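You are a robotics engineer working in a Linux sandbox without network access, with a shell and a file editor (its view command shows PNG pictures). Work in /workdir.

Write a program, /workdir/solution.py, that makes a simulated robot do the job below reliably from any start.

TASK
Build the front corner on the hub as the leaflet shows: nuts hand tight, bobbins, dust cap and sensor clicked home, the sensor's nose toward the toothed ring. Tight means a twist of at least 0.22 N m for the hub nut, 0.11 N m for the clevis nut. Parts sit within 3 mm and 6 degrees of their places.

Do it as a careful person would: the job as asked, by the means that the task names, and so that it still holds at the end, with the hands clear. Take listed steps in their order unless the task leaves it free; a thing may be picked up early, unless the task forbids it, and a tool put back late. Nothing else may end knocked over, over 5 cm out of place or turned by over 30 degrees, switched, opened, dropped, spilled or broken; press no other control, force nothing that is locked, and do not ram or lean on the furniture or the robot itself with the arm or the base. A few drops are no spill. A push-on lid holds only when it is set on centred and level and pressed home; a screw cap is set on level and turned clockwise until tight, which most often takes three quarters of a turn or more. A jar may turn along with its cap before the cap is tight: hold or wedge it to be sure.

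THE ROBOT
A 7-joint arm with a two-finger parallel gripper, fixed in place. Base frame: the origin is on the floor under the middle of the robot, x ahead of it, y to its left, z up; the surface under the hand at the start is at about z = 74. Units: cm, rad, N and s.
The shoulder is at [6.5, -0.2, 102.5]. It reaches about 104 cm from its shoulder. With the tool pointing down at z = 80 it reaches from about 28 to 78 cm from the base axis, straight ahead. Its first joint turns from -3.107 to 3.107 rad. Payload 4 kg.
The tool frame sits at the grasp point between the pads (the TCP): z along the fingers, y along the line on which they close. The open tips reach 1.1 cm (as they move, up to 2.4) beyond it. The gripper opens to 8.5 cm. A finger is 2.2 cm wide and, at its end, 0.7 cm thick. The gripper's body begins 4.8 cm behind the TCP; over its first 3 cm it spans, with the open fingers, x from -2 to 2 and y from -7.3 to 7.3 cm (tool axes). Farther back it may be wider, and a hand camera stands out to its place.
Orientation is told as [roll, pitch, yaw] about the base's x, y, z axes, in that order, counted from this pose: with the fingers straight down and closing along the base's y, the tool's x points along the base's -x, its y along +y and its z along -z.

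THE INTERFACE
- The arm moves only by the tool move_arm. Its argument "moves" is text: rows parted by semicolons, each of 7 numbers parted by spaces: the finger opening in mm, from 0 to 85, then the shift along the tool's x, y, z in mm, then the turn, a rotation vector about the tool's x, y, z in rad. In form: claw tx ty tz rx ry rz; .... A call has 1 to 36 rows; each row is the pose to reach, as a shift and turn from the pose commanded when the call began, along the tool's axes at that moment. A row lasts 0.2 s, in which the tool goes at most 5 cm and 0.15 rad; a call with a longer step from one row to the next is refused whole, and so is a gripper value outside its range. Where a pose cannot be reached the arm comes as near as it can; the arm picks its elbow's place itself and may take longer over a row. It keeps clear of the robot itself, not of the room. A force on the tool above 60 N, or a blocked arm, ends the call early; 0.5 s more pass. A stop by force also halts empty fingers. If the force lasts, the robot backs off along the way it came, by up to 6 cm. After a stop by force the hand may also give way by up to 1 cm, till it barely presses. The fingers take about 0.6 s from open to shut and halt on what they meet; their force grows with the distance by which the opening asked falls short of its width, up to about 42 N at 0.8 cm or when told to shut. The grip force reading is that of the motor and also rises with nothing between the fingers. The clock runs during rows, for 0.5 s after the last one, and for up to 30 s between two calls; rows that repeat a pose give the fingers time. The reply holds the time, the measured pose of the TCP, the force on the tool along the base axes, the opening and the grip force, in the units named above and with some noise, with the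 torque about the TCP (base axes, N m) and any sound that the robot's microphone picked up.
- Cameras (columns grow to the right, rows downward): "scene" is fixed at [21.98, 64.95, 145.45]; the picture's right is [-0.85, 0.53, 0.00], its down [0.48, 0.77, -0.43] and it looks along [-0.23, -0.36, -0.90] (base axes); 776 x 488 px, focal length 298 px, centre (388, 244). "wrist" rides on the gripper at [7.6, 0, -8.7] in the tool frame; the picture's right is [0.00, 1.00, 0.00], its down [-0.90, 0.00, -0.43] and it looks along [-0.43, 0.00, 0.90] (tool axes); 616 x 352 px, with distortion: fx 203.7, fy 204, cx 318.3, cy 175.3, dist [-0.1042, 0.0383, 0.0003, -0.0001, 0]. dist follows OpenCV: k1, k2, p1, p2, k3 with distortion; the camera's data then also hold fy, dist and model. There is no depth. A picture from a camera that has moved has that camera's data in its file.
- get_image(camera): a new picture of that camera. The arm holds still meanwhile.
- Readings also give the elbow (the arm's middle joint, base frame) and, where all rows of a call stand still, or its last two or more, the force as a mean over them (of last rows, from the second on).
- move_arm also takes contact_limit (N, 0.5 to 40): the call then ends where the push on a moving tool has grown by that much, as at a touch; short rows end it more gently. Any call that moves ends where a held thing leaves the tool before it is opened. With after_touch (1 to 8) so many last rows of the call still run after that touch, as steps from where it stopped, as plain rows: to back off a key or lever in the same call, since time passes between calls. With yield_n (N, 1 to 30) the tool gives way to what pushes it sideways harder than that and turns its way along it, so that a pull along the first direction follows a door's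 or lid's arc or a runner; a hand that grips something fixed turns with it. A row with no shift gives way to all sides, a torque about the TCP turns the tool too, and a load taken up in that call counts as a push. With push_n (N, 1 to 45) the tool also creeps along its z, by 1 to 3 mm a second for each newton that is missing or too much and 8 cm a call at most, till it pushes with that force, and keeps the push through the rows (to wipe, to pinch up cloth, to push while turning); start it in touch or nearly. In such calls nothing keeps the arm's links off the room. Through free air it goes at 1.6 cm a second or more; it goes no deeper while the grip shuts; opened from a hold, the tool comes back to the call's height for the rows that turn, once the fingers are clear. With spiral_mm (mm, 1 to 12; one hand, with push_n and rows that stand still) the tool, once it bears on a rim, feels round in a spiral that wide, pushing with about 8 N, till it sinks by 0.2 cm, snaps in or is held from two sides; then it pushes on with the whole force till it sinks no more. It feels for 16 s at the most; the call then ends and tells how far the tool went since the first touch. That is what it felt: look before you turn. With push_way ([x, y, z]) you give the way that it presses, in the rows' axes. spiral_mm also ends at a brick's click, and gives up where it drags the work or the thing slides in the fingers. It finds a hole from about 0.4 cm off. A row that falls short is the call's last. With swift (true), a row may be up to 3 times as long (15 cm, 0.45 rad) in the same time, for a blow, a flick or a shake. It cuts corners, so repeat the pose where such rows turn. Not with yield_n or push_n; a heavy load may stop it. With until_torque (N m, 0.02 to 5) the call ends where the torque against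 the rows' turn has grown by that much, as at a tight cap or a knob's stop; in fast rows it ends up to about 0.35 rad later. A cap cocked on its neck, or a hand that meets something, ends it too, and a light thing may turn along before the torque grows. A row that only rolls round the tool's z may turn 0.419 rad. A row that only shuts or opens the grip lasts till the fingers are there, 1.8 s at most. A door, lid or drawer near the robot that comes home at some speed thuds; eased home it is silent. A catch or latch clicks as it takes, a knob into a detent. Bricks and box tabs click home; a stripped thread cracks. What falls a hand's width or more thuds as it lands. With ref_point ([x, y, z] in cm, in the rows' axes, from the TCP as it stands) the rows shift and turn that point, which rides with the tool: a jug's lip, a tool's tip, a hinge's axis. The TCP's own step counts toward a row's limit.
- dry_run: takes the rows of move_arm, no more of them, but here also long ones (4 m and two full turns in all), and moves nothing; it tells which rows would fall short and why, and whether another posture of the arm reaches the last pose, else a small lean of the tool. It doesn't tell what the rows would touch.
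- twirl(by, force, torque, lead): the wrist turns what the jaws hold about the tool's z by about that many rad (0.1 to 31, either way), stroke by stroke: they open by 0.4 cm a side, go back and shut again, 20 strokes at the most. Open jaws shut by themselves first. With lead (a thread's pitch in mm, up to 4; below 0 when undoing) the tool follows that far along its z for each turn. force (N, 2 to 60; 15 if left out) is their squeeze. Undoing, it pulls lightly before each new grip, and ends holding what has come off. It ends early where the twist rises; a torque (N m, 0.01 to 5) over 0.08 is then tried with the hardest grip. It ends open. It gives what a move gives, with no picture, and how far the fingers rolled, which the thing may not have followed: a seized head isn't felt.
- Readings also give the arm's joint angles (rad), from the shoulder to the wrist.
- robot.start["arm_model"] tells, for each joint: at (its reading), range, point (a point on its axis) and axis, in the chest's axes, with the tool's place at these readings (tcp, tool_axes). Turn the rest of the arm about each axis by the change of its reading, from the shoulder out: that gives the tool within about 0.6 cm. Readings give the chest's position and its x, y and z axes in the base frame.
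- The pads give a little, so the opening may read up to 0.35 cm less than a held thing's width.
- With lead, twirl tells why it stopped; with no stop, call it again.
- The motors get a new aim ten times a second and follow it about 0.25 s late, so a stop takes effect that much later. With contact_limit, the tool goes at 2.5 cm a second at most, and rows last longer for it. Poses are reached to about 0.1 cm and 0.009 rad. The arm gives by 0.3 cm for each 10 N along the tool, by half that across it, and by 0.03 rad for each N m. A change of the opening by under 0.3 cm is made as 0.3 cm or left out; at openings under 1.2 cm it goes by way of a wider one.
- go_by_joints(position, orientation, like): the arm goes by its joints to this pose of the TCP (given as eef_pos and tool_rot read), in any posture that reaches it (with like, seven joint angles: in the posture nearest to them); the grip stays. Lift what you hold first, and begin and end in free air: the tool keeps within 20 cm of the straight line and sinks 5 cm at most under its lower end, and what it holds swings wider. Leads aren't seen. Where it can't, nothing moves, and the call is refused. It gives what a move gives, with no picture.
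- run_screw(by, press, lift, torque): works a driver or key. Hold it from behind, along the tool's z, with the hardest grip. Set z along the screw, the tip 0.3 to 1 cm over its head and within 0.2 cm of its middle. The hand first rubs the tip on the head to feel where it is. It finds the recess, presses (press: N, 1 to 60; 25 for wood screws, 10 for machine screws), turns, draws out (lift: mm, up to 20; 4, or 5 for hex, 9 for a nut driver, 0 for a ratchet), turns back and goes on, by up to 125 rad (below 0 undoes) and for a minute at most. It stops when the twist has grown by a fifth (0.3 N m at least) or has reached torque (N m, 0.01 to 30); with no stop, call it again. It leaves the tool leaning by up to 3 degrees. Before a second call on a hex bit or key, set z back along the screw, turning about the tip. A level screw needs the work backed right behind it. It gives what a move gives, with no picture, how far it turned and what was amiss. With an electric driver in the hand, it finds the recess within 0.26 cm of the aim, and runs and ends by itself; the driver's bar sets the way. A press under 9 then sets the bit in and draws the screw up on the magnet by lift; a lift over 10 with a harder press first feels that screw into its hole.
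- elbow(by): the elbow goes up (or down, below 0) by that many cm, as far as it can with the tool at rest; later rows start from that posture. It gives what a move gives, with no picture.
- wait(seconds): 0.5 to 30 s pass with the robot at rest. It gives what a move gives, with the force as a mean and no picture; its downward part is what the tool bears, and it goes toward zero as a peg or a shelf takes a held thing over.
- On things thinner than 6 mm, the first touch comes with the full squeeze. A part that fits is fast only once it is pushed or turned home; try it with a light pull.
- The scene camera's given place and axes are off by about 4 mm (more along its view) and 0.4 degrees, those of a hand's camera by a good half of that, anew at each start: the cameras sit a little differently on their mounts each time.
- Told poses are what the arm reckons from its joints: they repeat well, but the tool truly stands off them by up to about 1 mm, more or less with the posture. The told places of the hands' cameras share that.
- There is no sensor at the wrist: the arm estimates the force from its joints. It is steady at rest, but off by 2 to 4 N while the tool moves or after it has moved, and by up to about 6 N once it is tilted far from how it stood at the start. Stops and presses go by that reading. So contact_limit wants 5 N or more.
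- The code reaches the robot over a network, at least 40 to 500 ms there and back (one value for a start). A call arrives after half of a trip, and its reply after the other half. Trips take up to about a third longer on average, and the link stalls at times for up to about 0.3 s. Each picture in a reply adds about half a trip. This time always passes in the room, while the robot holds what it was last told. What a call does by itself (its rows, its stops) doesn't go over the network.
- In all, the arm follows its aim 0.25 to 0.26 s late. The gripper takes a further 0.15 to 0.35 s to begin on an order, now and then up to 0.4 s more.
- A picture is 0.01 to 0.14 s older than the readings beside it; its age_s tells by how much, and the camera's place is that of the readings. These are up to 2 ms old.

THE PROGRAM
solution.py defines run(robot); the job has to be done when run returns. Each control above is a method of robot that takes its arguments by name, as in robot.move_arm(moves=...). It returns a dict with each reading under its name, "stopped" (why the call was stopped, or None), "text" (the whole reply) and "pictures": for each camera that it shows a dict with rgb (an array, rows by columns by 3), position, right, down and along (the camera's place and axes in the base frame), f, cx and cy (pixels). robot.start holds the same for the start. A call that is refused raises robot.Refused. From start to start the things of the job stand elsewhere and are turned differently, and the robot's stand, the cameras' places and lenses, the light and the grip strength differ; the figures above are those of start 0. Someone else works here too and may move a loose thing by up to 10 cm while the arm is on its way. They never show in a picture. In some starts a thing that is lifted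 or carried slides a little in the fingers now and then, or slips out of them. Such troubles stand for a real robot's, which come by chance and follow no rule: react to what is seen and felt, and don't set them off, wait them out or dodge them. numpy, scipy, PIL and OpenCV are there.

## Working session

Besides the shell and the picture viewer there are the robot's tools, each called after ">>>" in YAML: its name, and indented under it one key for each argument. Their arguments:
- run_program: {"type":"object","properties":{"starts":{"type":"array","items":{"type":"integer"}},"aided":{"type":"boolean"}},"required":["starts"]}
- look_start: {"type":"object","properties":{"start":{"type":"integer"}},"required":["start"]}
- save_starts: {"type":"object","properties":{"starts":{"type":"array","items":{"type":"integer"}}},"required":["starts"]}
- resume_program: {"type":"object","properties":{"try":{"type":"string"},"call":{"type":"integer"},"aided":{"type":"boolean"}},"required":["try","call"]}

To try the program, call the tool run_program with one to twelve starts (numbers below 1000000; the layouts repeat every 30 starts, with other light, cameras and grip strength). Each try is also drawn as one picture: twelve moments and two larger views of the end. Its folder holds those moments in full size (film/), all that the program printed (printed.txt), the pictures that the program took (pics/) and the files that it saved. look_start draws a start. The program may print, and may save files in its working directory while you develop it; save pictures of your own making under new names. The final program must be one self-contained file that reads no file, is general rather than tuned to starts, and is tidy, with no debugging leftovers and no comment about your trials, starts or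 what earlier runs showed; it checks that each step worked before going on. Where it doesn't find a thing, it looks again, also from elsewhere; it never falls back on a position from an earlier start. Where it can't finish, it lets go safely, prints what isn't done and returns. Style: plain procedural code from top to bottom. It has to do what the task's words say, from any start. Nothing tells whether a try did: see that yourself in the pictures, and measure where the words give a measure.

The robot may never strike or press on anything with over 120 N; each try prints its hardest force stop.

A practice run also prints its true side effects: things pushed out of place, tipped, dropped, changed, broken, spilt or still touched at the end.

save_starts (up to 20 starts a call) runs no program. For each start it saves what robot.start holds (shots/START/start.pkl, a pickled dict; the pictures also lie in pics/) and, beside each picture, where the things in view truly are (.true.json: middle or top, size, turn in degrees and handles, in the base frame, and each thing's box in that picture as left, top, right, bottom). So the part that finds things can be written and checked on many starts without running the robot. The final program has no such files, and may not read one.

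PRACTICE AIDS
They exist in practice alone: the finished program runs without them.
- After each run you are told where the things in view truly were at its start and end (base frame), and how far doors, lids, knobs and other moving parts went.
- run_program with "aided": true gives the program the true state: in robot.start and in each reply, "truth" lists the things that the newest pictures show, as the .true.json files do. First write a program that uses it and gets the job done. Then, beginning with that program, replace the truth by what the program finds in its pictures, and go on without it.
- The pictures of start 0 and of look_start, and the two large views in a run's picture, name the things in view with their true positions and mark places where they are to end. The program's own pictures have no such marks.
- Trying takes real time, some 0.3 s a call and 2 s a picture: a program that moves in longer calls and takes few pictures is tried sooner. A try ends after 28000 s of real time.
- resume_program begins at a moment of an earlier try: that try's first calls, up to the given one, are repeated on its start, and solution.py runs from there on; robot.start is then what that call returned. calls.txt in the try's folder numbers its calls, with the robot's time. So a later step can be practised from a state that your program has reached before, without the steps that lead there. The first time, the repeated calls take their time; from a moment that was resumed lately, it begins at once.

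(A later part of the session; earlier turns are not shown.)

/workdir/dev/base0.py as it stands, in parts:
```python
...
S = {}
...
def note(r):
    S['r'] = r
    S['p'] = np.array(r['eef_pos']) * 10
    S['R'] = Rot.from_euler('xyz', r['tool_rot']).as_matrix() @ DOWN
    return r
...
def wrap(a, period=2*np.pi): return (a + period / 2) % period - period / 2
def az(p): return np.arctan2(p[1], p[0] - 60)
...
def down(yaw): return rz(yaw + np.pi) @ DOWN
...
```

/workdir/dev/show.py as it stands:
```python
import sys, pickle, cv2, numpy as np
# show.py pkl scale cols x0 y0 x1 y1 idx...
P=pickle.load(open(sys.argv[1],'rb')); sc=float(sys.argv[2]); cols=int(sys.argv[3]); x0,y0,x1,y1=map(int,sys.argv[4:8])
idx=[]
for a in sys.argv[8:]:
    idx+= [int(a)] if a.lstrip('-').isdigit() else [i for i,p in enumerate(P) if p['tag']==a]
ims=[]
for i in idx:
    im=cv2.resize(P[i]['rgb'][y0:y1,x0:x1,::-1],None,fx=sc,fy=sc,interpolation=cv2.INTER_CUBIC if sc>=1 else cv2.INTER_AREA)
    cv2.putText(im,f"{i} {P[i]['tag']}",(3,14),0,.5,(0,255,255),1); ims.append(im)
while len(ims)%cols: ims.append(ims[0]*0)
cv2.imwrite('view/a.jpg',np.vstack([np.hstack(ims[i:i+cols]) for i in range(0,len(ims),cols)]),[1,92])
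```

```bash
cd /workdir; cut -c1-150 runs/006_start19/printed.txt | sed -n '1,34p;46,72p'; python3 dev/show.py runs/006_start19/pics.pkl 1.7 2 100 0 540 300 11 13 16 17 21 24
```

```text
clock: 8.4
eef_pos: [33.01, 39.04, 104.99]
tool_rot: [0.0, -0.002, -2.185]
wrist_force: [-0.4, -1.1, -0.2]
ft_torque: [0.12, -0.06, 0.01]
width: 8.53
grip_force: 0.0
joint angles: [0.932, 0.405, -0.047, 1.333, 0.017, 1.405, -0.023]
elbow: [16.3, 13.0, 141.2]
chest position: [0.01, 0.01, 102.47]
chest axes: [[1.0, 0.0, 0.0], [0.0, 1.0, 0.0], [0.0, 0.0, 1.0]]
at 10.5 [34.01, 39.78, 89.95] [0.0, -0.002, -2.185] [-1.2, -0.2, 1.1] 8.53 0.1 [0.941, 0.562, -0.021, 1.588, 0.012, 0.993, -0.009] None
at 15.0 [40.82, 40.77, 90.03] [0.004, -0.003, -0.681] [0.5, -0.1, 0.3] 8.53 0.0 [0.634, 0.702, -0.41, 1.389, 0.295, 1.108, 1.372] None
at 19.2 [40.67, 47.16, 90.01] [0.003, 0.005, 0.714] [-2.0, -0.4, 0.8] 8.53 0.0 [0.614, 0.885, -0.707, 1.154, 0.545, 1.288, 2.576] None
at 28.8 [32.57, 46.57, 89.99] [-0.005, 0.004, 2.602] [0.0, -1.2, -1.5] 8.53 0.2 [1.258, 0.672, 0.36, 1.414, -0.244, 1.096, -1.401] None
rest 31.1 [32.59, 46.55, 89.98] [-0.005, 0.004, 2.602] [0.0, -1.2, -1.6] 8.53 0.0 [1.258, 0.672, 0.358, 1.414, -0.243, 1.096, -1.4] None
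rest 33.4 [32.6, 46.55, 89.98] [-0.005, 0.004, 2.602] [0.0, -1.2, -1.5] 8.53 0.2 [1.258, 0.672, 0.358, 1.414, -0.243, 1.096, -1.4] None
rest 35.7 [32.6, 46.55, 89.98] [-0.005, 0.004, 2.602] [0.0, -1.2, -1.5] 8.53 0.0 [1.258, 0.672, 0.358, 1.414, -0.243, 1.096, -1.4] None
step 37.7 [32.6, 46.55, 89.98] [-0.005, 0.004, 2.602] [0.0, -1.3, -1.5] 8.53 0.0 [1.258, 0.672, 0.358, 1.414, -0.243, 1.096, -1.4] None
step 38.9 [32.6, 46.55, 89.98] [-0.005, 0.004, 2.602] [0.1, -1.2, -1.5] 8.53 0.0 [1.258, 0.672, 0.358, 1.414, -0.243, 1.096, -1.4] None
step 40.1 [32.6, 46.55, 89.98] [-0.005, 0.004, 2.602] [0.0, -1.2, -1.5] 8.53 0.0 [1.258, 0.672, 0.358, 1.414, -0.243, 1.096, -1.4] None
step 41.4 [32.73, 46.51, 90.0] [-0.005, 0.004, 2.602] [0.1, -1.2, -1.2] 8.53 0.1 [1.255, 0.672, 0.358, 1.412, -0.244, 1.098, -1.398] None
step 42.6 [32.72, 46.51, 89.99] [-0.005, 0.004, 2.602] [0.1, -1.2, -1.3] 8.53 0.1 [1.257, 0.672, 0.358, 1.412, -0.243, 1.098, -1.398] None
step 43.9 [32.72, 46.51, 89.99] [-0.005, 0.004, 2.602] [0.1, -1.1, -1.2] 8.53 0.1 [1.257, 0.672, 0.358, 1.412, -0.243, 1.098, -1.398] None
stepy 45.8 [32.72, 46.51, 89.99] [-0.005, 0.004, 2.602] [0.1, -1.1, -1.3] 8.53 0.0 [1.257, 0.672, 0.358, 1.412, -0.243, 1.098, -1.398] None
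stepy 47.1 [32.72, 46.51, 89.99] [-0.005, 0.004, 2.602] [0.0, -1.1, -1.3] 8.53 0.1 [1.257, 0.672, 0.358, 1.412, -0.243, 1.098, -1.398] None
stepy 48.3 [32.75, 46.61, 89.97] [-0.004, 0.004, 2.602] [0.1, -1.2, -1.5] 8.53 0.0 [1.255, 0.674, 0.358, 1.408, -0.244, 1.1, -1.398] None
stepy 49.6 [32.76, 46.61, 89.98] [-0.005, 0.004, 2.602] [0.1, -1.3, -1.5] 8.53 0.0 [1.255, 0.674, 0.358, 1.408, -0.244, 1.1, -1.398] None
steprot 51.6 [32.85, 46.59, 89.98] [-0.005, 0.004, 2.602] [-0.6, -0.8, -1.1] 8.53 0.0 [1.253, 0.674, 0.358, 1.407, -0.244, 1.1, -1.396] None
steprot 52.8 [32.84, 46.59, 89.97] [-0.005, 0.004, 2.602] [-0.7, -0.7, -1.0] 8.53 0.0 [1.253, 0.674, 0.358, 1.407, -0.244, 1.1, -1.396] None
steprot 54.0 [32.79, 46.57, 90.01] [0.0, 0.012, 2.602] [0.0, -0.6, -0.1] 8.53 0.1 [1.26, 0.677, 0.361, 1.403, -0.237, 1.105, -1.405] None
steprot 55.2 [32.78, 46.62, 90.02] [0.0, 0.011, 2.602] [0.1, -0.3, -0.1] 8.53 0.0 [1.26, 0.677, 0.361, 1.401, -0.237, 1.105, -1.405] None
at 58.0 [37.77, 43.35, 89.93] [0.003, -0.496, 2.594] [-0.7, -3.2, 0.1] 8.53 0.0 [0.754, 0.778, 0.145, 1.304, -0.576, 1.321, -0.967] None
at 62.6 [37.46, 44.72, 90.04] [0.0, -0.496, -2.18] [-1.7, -0.7, 0.5] 8.53 0.0 [0.96, 1.133, 0.012, 0.536, -0.007, 1.969, 0.009] None
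at 104.2 [54.46, 6.02, 84.92] [-0.004, -0.002, -3.018] [-2.5, -0.7, 0.1] 8.53 0.1 [0.202, 0.635, 0.131, 1.648, -0.105, 0.867, 0.094] None
at 105.8 [54.55, 6.02, 79.97] [-0.004, -0.002, -3.019] [-2.8, 0.5, 1.4] 8.53 0.1 [0.194, 0.719, 0.117, 1.684, -0.119, 0.747, 0.103] None
claw 107.0 [54.57, 6.02, 80.0] [-0.004, 0.0, -3.019] [-2.9, 0.5, 1.3] 8.53 0.0 [0.194, 0.719, 0.117, 1.684, -0.119, 0.747, 0.103] None
claw 109.3 [54.56, 6.02, 80.0] [-0.004, 0.0, -3.019] [-3.0, 0.6, 1.2] 7.06 0.1 [0.194, 0.719, 0.117, 1.684, -0.119, 0.747, 0.103] None
claw 111.7 [54.56, 6.02, 80.0] [-0.004, 0.0, -3.019] [-2.9, 0.5, 1.2] 5.51 0.1 [0.194, 0.719, 0.117, 1.684, -0.119, 0.747, 0.103] None
claw 114.2 [54.56, 6.02, 80.0] [-0.004, 0.0, -3.019] [-2.9, 0.5, 1.3] 4.03 0.0 [0.194, 0.719, 0.117, 1.684, -0.119, 0.747, 0.103] None
claw 116.5 [54.56, 6.02, 80.0] [-0.004, 0.0, -3.019] [-2.9, 0.6, 1.3] 2.52 0.1 [0.194, 0.719, 0.117, 1.684, -0.119, 0.747, 0.103] None
claw 119.0 [54.56, 6.02, 80.0] [-0.004, 0.0, -3.019] [-2.9, 0.6, 1.3] 1.44 0.1 [0.194, 0.719, 0.117, 1.684, -0.119, 0.747, 0.103] None
claw 121.5 [54.56, 6.02, 80.0] [-0.004, 0.0, -3.019] [-2.9, 0.6, 1.2] 0.0 24.7 [0.194, 0.719, 0.117, 1.684, -0.119, 0.747, 0.103] None
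at 125.0 [54.46, 6.03, 77.17] [0.0, 0.0, -3.02] [-0.4, 0.5, 1.3] 0.0 24.6 [0.192, 0.768, 0.112, 1.705, -0.122, 0.674, 0.106] None
touch 0 128.5 [54.53, 6.02, 76.43] [0.0, 0.002, -3.02] [-0.5, -0.3, 1.1] 0.0 24.0 [0.19, 0.784, 0.108, 1.705, -0.124, 0.66, 0.108] stopped in row 12: 
rest 130.1 [54.55, 6.02, 76.43] [0.0, 0.002, -3.02] [-0.2, -0.2, 0.7] 0.0 24.8 [0.19, 0.784, 0.108, 1.705, -0.124, 0.658, 0.108] None
deeper 131.8 [54.55, 6.02, 76.43] [0.0, 0.002, -3.02] [-1.4, -0.4, 4.6] 0.0 24.0 [0.19, 0.784, 0.108, 1.705, -0.124, 0.66, 0.108] None
up 133.1 [54.47, 5.97, 78.18] [0.0, 0.002, -3.02] [-2.8, -0.4, 2.1] 0.0 24.8 [0.192, 0.749, 0.113, 1.7, -0.119, 0.698, 0.103] None
at 136.2 [54.43, 6.01, 77.22] [0.0, 0.002, -3.02] [-0.6, -1.4, 2.5] 2.02 0.1 [0.192, 0.766, 0.11, 1.705, -0.12, 0.674, 0.105] None
touch 20 139.6 [54.48, 6.03, 76.44] [0.0, 0.002, -3.02] [-0.8, -2.9, 2.1] 2.02 0.1 [0.19, 0.782, 0.106, 1.707, -0.122, 0.658, 0.106] stopped in row 12
rest 141.1 [54.48, 6.04, 76.44] [0.0, 0.002, -3.02] [-0.8, -2.9, 1.8] 2.02 0.1 [0.19, 0.782, 0.106, 1.707, -0.122, 0.658, 0.106] None
deeper 142.7 [54.48, 6.03, 76.44] [0.0, 0.002, -3.02] [-1.9, -3.1, 5.7] 2.02 0.0 [0.188, 0.782, 0.106, 1.707, -0.122, 0.658, 0.106] None
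up 144.2 [54.47, 6.08, 78.21] [0.002, 0.002, -3.02] [-1.1, 0.3, 0.7] 2.02 0.1 [0.194, 0.749, 0.112, 1.7, -0.117, 0.698, 0.099] None
at 147.3 [54.53, 5.94, 77.29] [0.0, 0.002, -3.02] [-1.0, -0.1, 0.3] 4.0 0.1 [0.188, 0.766, 0.108, 1.703, -0.119, 0.677, 0.105] None
touch 40 151.2 [54.51, 5.97, 76.27] [0.0, 0.002, -3.02] [-0.9, 0.1, 0.8] 4.0 0.0 [0.187, 0.785, 0.105, 1.707, -0.12, 0.656, 0.106] stopped in row 14: 
rest 152.7 [54.53, 5.98, 76.27] [0.0, 0.002, -3.02] [-0.8, 0.3, 0.5] 4.0 0.1 [0.187, 0.785, 0.105, 1.707, -0.12, 0.654, 0.106] None
deeper 154.3 [54.53, 5.98, 76.26] [0.0, 0.002, -3.02] [-1.9, 0.1, 4.5] 4.0 0.2 [0.185, 0.785, 0.105, 1.705, -0.12, 0.656, 0.106] None
up 155.7 [54.49, 5.98, 78.06] [0.002, 0.002, -3.02] [-0.1, -0.8, 1.2] 4.0 0.0 [0.19, 0.75, 0.11, 1.7, -0.115, 0.695, 0.101] None
at 159.0 [54.52, 6.0, 77.21] [0.0, 0.002, -3.02] [-0.7, 0.2, 1.6] 6.01 0.1 [0.188, 0.768, 0.106, 1.703, -0.117, 0.675, 0.101] None
touch 60 163.5 [54.51, 5.97, 75.92] [0.0, 0.002, -3.02] [-1.7, -0.6, 2.6] 6.01 0.0 [0.185, 0.792, 0.101, 1.709, -0.12, 0.648, 0.105] stopped in row 17
rest 165.0 [54.54, 5.99, 75.92] [0.0, 0.002, -3.02] [-1.6, -0.5, 2.2] 6.01 0.0 [0.185, 0.792, 0.101, 1.707, -0.12, 0.646, 0.105] None
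```

View /workdir/view/a.jpg

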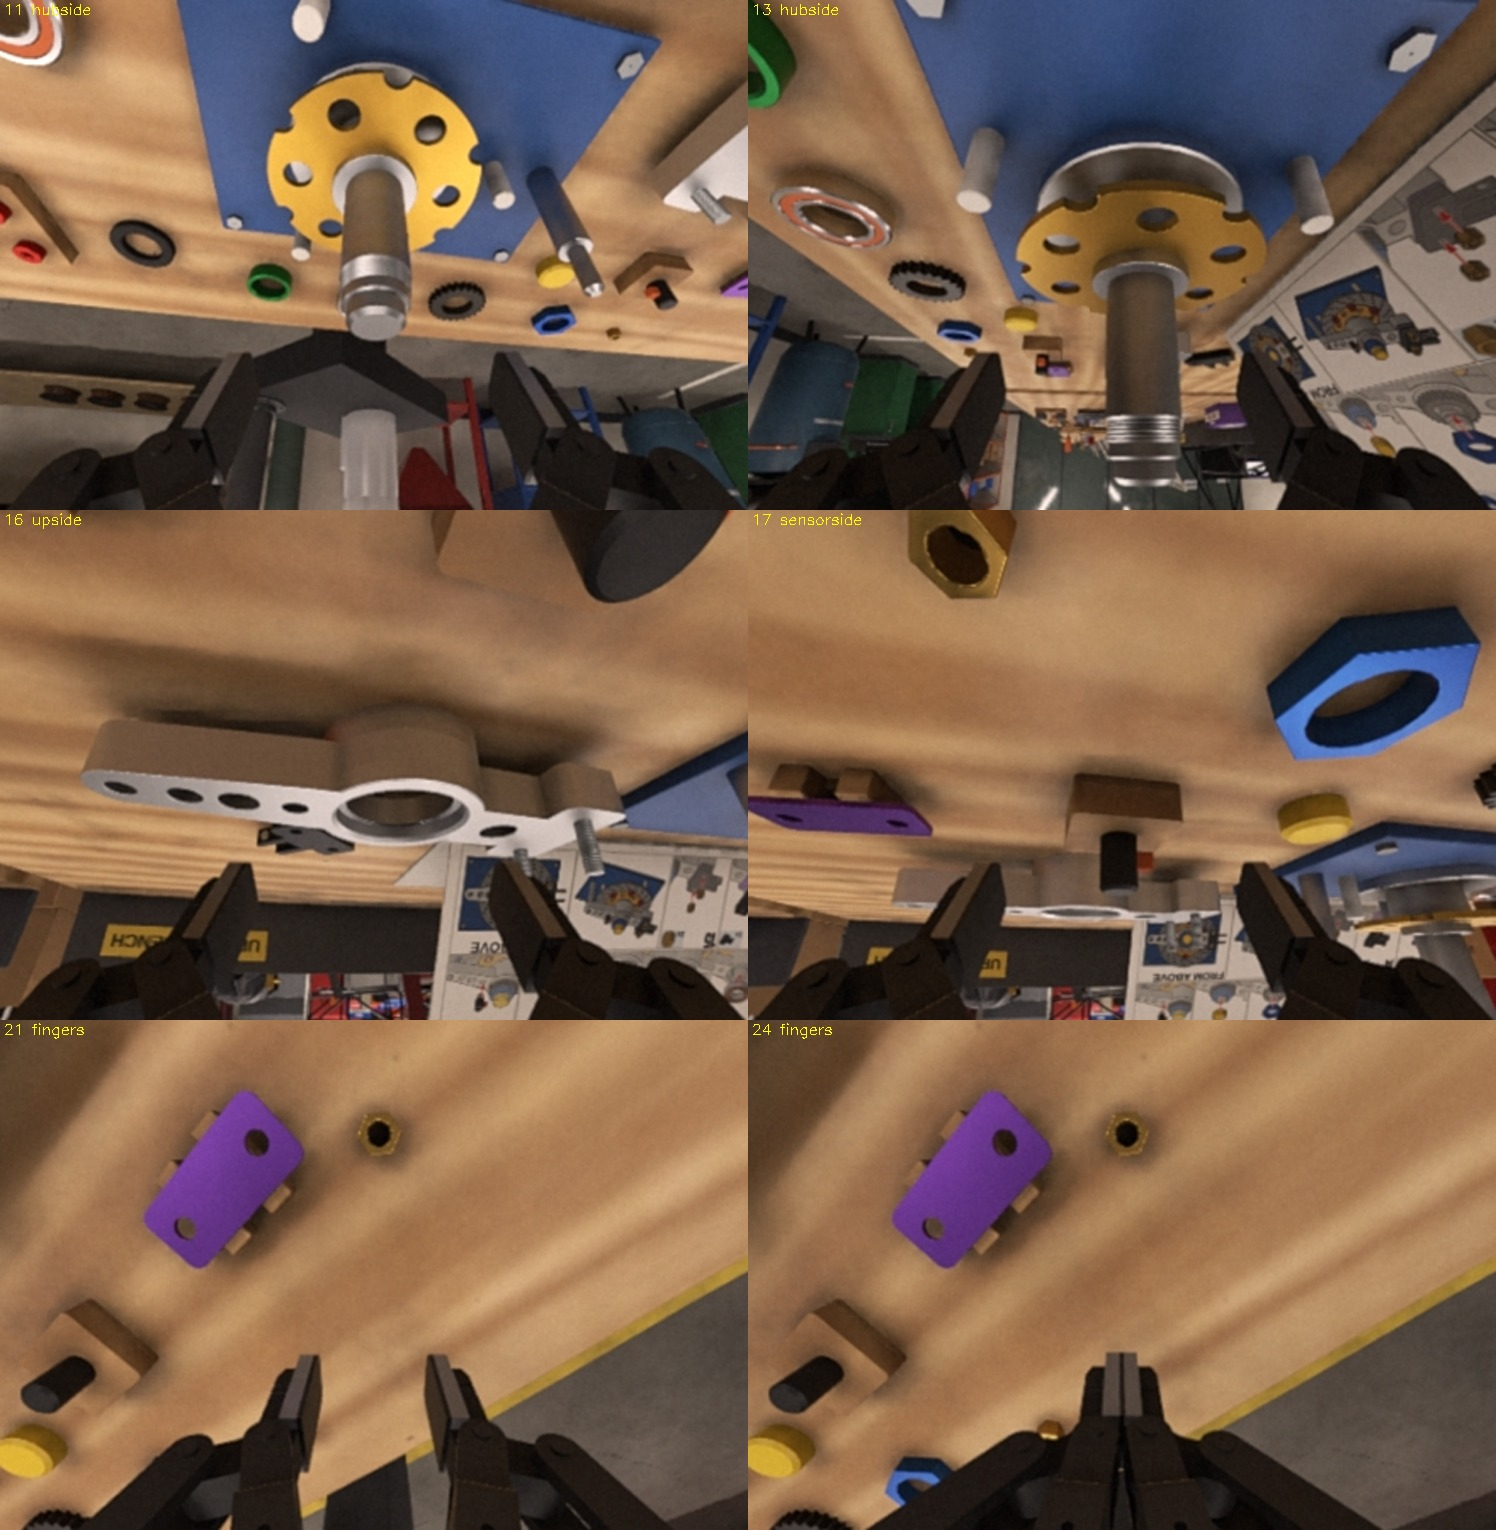

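```bash
cd /workdir
cat > dev/e4.py <<'E'
def to(robot, way, claw=85, **kw):
    rows = [np.r_[claw, S['cR'].T @ (q - S['cp']), Rot.from_matrix(S['cR'].T @ R).as_rotvec()] for q, R in way]
    r = note(robot.move_arm(moves=';'.join(' '.join('%.5f' % v for v in r) for r in rows), **kw))
    S['cp'], S['cR'] = way[-1]
    return r
def line(robot, p, step=20, hold=0, **kw):
    n = int(np.linalg.norm(p - S['cp']) / step) + 1
    return to(robot, [(S['cp'] + (p - S['cp']) * min(k, n) / n, S['cR']) for k in range(1, n + 1 + hold)], **kw)
def say(tag):
    r = S['r']; print(tag, r['clock'], np.round(S['p'] - S['cp'], 2), np.round(Rot.from_matrix(S['R'] @ S['cR'].T).as_rotvec() * 1000), r['wrist_force'], r['stopped'] or '')
def run(robot):
    np.set_printoptions(suppress=True)
    note(robot.start)
    c = np.array([369., 439, 930]); a = az(c)
    note(robot.go_by_joints(position=list(c / 10), orientation=[0, 0, float(wrap(a + np.pi))], like=[a, 0.3, 0, 1.5, 0, 1.3, 0]))
    S['cp'], S['cR'] = c, down(a); say('home')
    Z = np.array([0, 0, 1.]); X = np.array([1., 0, 0]); R = S['cR']
    for i in range(5):
        line(robot, c + 20 * Z); line(robot, c); say('same')
    for i in range(6):
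        line(robot, c + 20 * Z + 0.2 * i * X); line(robot, c + 0.2 * i * X, step=2); say('slow shifted')
    for i in range(6):
        to(robot, [(c + 3 * Z + 0.2 * i * X, R), (c + 0.2 * i * X, R)]); say('hop')
    for i in range(6):
        q = c + 0.2 * i * X
        to(robot, [(q + (2.0 - 0.25 * k) * np.array([np.cos(2.1 * k), np.sin(2.1 * k), 0]), R) for k in range(9)]); say('dither')
    line(robot, c + 20 * Z)
    for i in range(10):
        line(robot, S['cp'] - 2 * Z); say('down2')
    for i in range(3):
        line(robot, S['cp'], hold=8); say('hold')
    for i in range(5):
        line(robot, c + 20 * Z); line(robot, c, step=3, contact_limit=8); say('guarded')
    for i in range(4):
        line(robot, c + 20 * Z); line(robot, c, hold=5); say('same+hold')
    for i in range(6):
        line(robot, S['cp'] + 1.3 * X); say('x1.3')
E
cat dev/base0.py dev/e4.py > solution.py
```

```text
(no output)
```

>>> run_program:
  starts: [19]

```text
start 19: the program ran to its end; ended at 142 s after 73 calls; force stops 0; side effects: none; picture: runs/007_start19/film.png
truly, at the start (base frame, cm): floating brake disc middle [17.9, 71.8, 75.8], turned -41.0 degrees; seal ring middle [17.1, 48.5, 74.4], turned -73.0 degrees; wheel bearing middle [28.0, 60.5, 74.6], turned 11.0 degrees; bearing spacer middle [22.3, 39.1, 74.7], turned 26.0 degrees; front upright middle [60.8, 26.9, 76.9], turned -49.0 degrees; wheel bearing middle [27.4, 31.5, 74.6], turned -173.0 degrees; toothed speed ring middle [34.7, 26.3, 74.5], turned -41.0 degrees; camber shim middle [60.5, 12.6, 75.3], turned 50.0 degrees; ball joint clevis middle [71.1, 32.9, 74.6], turned 175.0 degrees; hub nut middle [42.2, 17.0, 74.6], turned -55.0 degrees; dust cap middle [44.0, 25.7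, 74.7], turned -20.0 degrees; speed sensor middle [51.3, 20.1, 76.3], turned -45.0 degrees; clevis nut middle [47.7, 9.2, 74.5], turned 177.0 degrees; clevis nut middle [63.0, 6.9, 74.5], turned -46.0 degrees; sensor rest middle [51.5, 19.9, 74.8], turned -45.0 degrees; shim rest middle [60.5, 12.6, 74.6], turned -40.0 degrees
truly, at the end (base frame, cm): floating brake disc middle [17.9, 71.8, 75.8], turned -41.0 degrees; seal ring middle [17.1, 48.5, 74.4], turned -73.0 degrees; wheel bearing middle [28.0, 60.5, 74.6], turned 11.0 degrees; bearing spacer middle [22.3, 39.1, 74.7], turned 26.0 degrees; front upright middle [60.8, 26.9, 76.9], turned -49.0 degrees; wheel bearing middle [27.4, 31.5, 74.6], turned -173.0 degrees; toothed speed ring middle [34.7, 26.3, 74.5], turned -41.0 degrees; camber shim middle [60.5, 12.6, 75.3], turned 50.0 degrees; ball joint clevis middle [71.1, 32.9, 74.6], turned 175.0 degrees; drive bobbin middle [4.7, 60.0, 75.4], turned -45.0 degrees; drive bobbin middle [7.6, 57.1, 75.4], turned -45.0 degrees; drive bobbin middle [10.6, 54.1, 75.4], turned -45.0 degrees; drive bobbin middle [7.6, 63.0, 75.4], turned -45.0 degrees; drive bobbin middle [10.6, 60.0, 75.4], turned -45.0 degrees; drive bobbin middle [13.6, 57.1, 75.4], turned -45.0 degrees; hub nut middle [42.2, 17.0, 74.6], turned -55.0 degrees
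0 [ 0.4 -0.4 -0.7] [-1.  3.  4.] [-1.3, 0.4, 2.6] 
hop 52.3 [ 0.4 -0.2  0.2] [-0.  3.  4.] [-1.2, -0.8, 1.9] 
hop 53.9 [ 0.3 -0.3  0.5] [-0.  3.  4.] [-0.1, -0.9, 2.1] 
hop 55.3 [ 0.  -0.4 -0.1] [-0.  3.  4.] [-0.2, -1.3, 2.3] 
hop 56.7 [-0.1 -0.5  0.1] [-1.  3.  4.] [0.5, -0.6, 2.8] 
hop 58.1 [ 0.9 -0.5  0.5] [-0.  3.  4.] [-0.5, -2.8, 1.3] 
hop 59.6 [ 0.8 -0.5  0.3] [-0.  3.  4.] [-1.0, -2.0, 1.3] 
dither 62.5 [ 0.  -0.7  0.1] [-0.  3.  4.] [-2.5, -1.7, 1.0] 
dither 65.3 [-0.2 -0.4  0.1] [-0.  3.  4.] [-0.6, -0.3, 0.7] 
dither 68.3 [ 0.  -0.6 -0.3] [1. 4. 4.] [-1.2, -1.2, 0.7] 
dither 71.1 [-0.4 -0.3  0.1] [-0.  3.  4.] [-2.3, -0.6, 0.9] 
dither 73.9 [ 0.3 -1.   0.2] [-0.  3.  4.] [-1.5, 0.0, 1.4] 
dither 76.7 [ 0.5 -0.3 -0.1] [-0.  3.  4.] [-1.4, -0.1, -0.3] 
down2 79.4 [ 0.1 -0.4 -0.1] [-0.  5.  4.] [-2.3, 0.2, -0.1] 
down2 80.6 [ 0.3 -0.5 -0.2] [-1.  3.  4.] [-3.0, -0.3, -0.1] 
down2 81.8 [ 0.3 -0.4  0.2] [-1.  3.  4.] [-2.3, -0.8, -0.9] 
down2 83.1 [ 0.2 -0.6 -0.2] [-1.  3.  4.] [-2.4, -1.7, -1.3] 
down2 84.3 [ 0.3 -0.5 -0.4] [-1.  3.  4.] [-1.9, -2.3, -0.8] 
down2 85.5 [ 0.2 -0.5  0.1] [-0.  5.  4.] [-2.2, -1.4, -1.1] 
down2 86.8 [ 0.1 -0.6 -0.2] [-1.  3.  4.] [-1.7, -1.5, -0.2] 
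down2 88.0 [ 0.2 -0.4  0.1] [-1.  3.  4.] [-1.5, -0.4, 0.4] 
down2 89.2 [ 0.2 -0.4  0.1] [-1.  3.  4.] [-1.3, -0.5, -0.2] 
down2 90.4 [ 0.1 -0.1  0.2] [-0.  3.  4.] [-1.1, 0.2, 0.2] 
hold 93.3 [ 0.1 -0.1  0.3] [1. 4. 4.] [-1.1, 0.2, 0.1] 
hold 96.1 [ 0.1 -0.1  0.3] [1. 4. 4.] [-1.0, 0.2, 0.1] 
hold 98.9 [ 0.1 -0.1  0.3] [1. 4. 4.] [-1.0, 0.2, 0.0] 
guarded 102.8 [ 0.  -0.7  0. ] [-1.  3.  4.] [-0.7, -0.1, 1.1] 
guarded 106.7 [ 0.  -0.7 -0.3] [-1.  3.  4.] [-0.4, 0.0, 0.6] 
guarded 110.7 [-0.1 -0.7  0. ] [-1.  3.  4.] [-1.3, -0.9, 1.5] 
guarded 114.7 [ 0.  -0.6 -0.4] [-1.  3.  4.] [-1.2, -0.1, 0.3] 
guarded 118.5 [ 0.5 -0.7 -0.1] [-0.  3.  4.] [-1.3, 0.4, 1.1] 
same+hold 122.6 [ 0.8 -0.5  0. ] [-0.  3.  4.] [0.2, -0.8, 1.6] 
same+hold 126.5 [ 1.  -0.5 -0.1] [-0.  3.  4.] [-1.7, 0.0, -0.1] 
same+hold 130.3 [-0.1 -0.4 -0.1] [-0.  3.  4.] [-1.7, 0.3, 1.7] 
same+hold 134.1 [ 0.2 -0.5  0.1] [-0.  3.  4.] [-1.9, -0.1, 1.7] 
x1.3 135.5 [ 0.1 -1.   0.3] [-0.  3.  4.] [-2.5, -0.2, 1.6] 
x1.3 136.7 [ 0.2 -0.4  0.3] [-1.  3.  4.] [-2.2, -0.8, 1.0] 
x1.3 137.9 [ 0.2 -0.8  0.1] [1. 4. 4.] [-2.0, -1.2, 0.5] 
x1.3 139.1 [ 0.6 -1.2  0.6] [-0.  3.  4.] [-1.7, -1.0, 0.2] 
x1.3 140.4 [ 0.6 -0.6  0.4] [-0.  3.  4.] [-2.0, -1.0, 0.3] 
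x1.3 141.6 [-0.  -0.9  0.5] [-0.  3.  4.] [-1.6, -0.5, 0.7]
```

```bash
cd /workdir; head -22 runs/007_start19/printed.txt
```

```text
home 8.4 [ 0.   0.  -0.5] [-2.  4.  4.] [-0.3, -0.8, -0.1] 
same 11.2 [ 0.3 -0.3 -0.1] [-2.  4.  4.] [-1.2, -0.6, 0.6] 
same 14.1 [ 0.   0.1 -0.2] [-0.  5.  6.] [0.5, 0.1, 2.2] 
same 17.1 [-0.2 -0.1 -0.7] [-1.  3.  4.] [-1.5, 0.2, 0.5] 
same 19.9 [-0.3  0.  -0.5] [-1.  3.  4.] [1.4, -1.7, 1.4] 
same 22.7 [ 0.1  0.1 -0.2] [-1.  3.  4.] [0.2, 0.5, 2.1] 
slow shifted 27.4 [-0.2 -0.2 -0.6] [-1.  3.  4.] [-0.7, 0.7, 0.4] 
slow shifted 32.2 [-0.3 -0.3 -0.5] [-1.  3.  4.] [-0.4, -1.5, 1.7] 
slow shifted 37.0 [-0.3  0.   0.3] [-1.  3.  4.] [-0.3, 0.3, 2.3] 
slow shifted 41.6 [ 0.  -0.3  0. ] [-1.  3.  4.] [0.1, 0.2, 0.8] 
slow shifted 46.2 [ 0.2 -0.7 -0.1] [-1.  3.  4.] [0.0, -0.1, 0.9] 
slow shifted 51.0 [ 0.4 -0.4 -0.7] [-1.  3.  4.] [-1.3, 0.4, 2.6] 
hop 52.3 [ 0.4 -0.2  0.2] [-0.  3.  4.] [-1.2, -0.8, 1.9] 
hop 53.9 [ 0.3 -0.3  0.5] [-0.  3.  4.] [-0.1, -0.9, 2.1] 
hop 55.3 [ 0.  -0.4 -0.1] [-0.  3.  4.] [-0.2, -1.3, 2.3] 
hop 56.7 [-0.1 -0.5  0.1] [-1.  3.  4.] [0.5, -0.6, 2.8] 
hop 58.1 [ 0.9 -0.5  0.5] [-0.  3.  4.] [-0.5, -2.8, 1.3] 
hop 59.6 [ 0.8 -0.5  0.3] [-0.  3.  4.] [-1.0, -2.0, 1.3] 
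dither 62.5 [ 0.  -0.7  0.1] [-0.  3.  4.] [-2.5, -1.7, 1.0] 
dither 65.3 [-0.2 -0.4  0.1] [-0.  3.  4.] [-0.6, -0.3, 0.7] 
dither 68.3 [ 0.  -0.6 -0.3] [1. 4. 4.] [-1.2, -1.2, 0.7] 
dither 71.1 [-0.4 -0.3  0.1] [-0.  3.  4.] [-2.3, -0.6, 0.9] 
```

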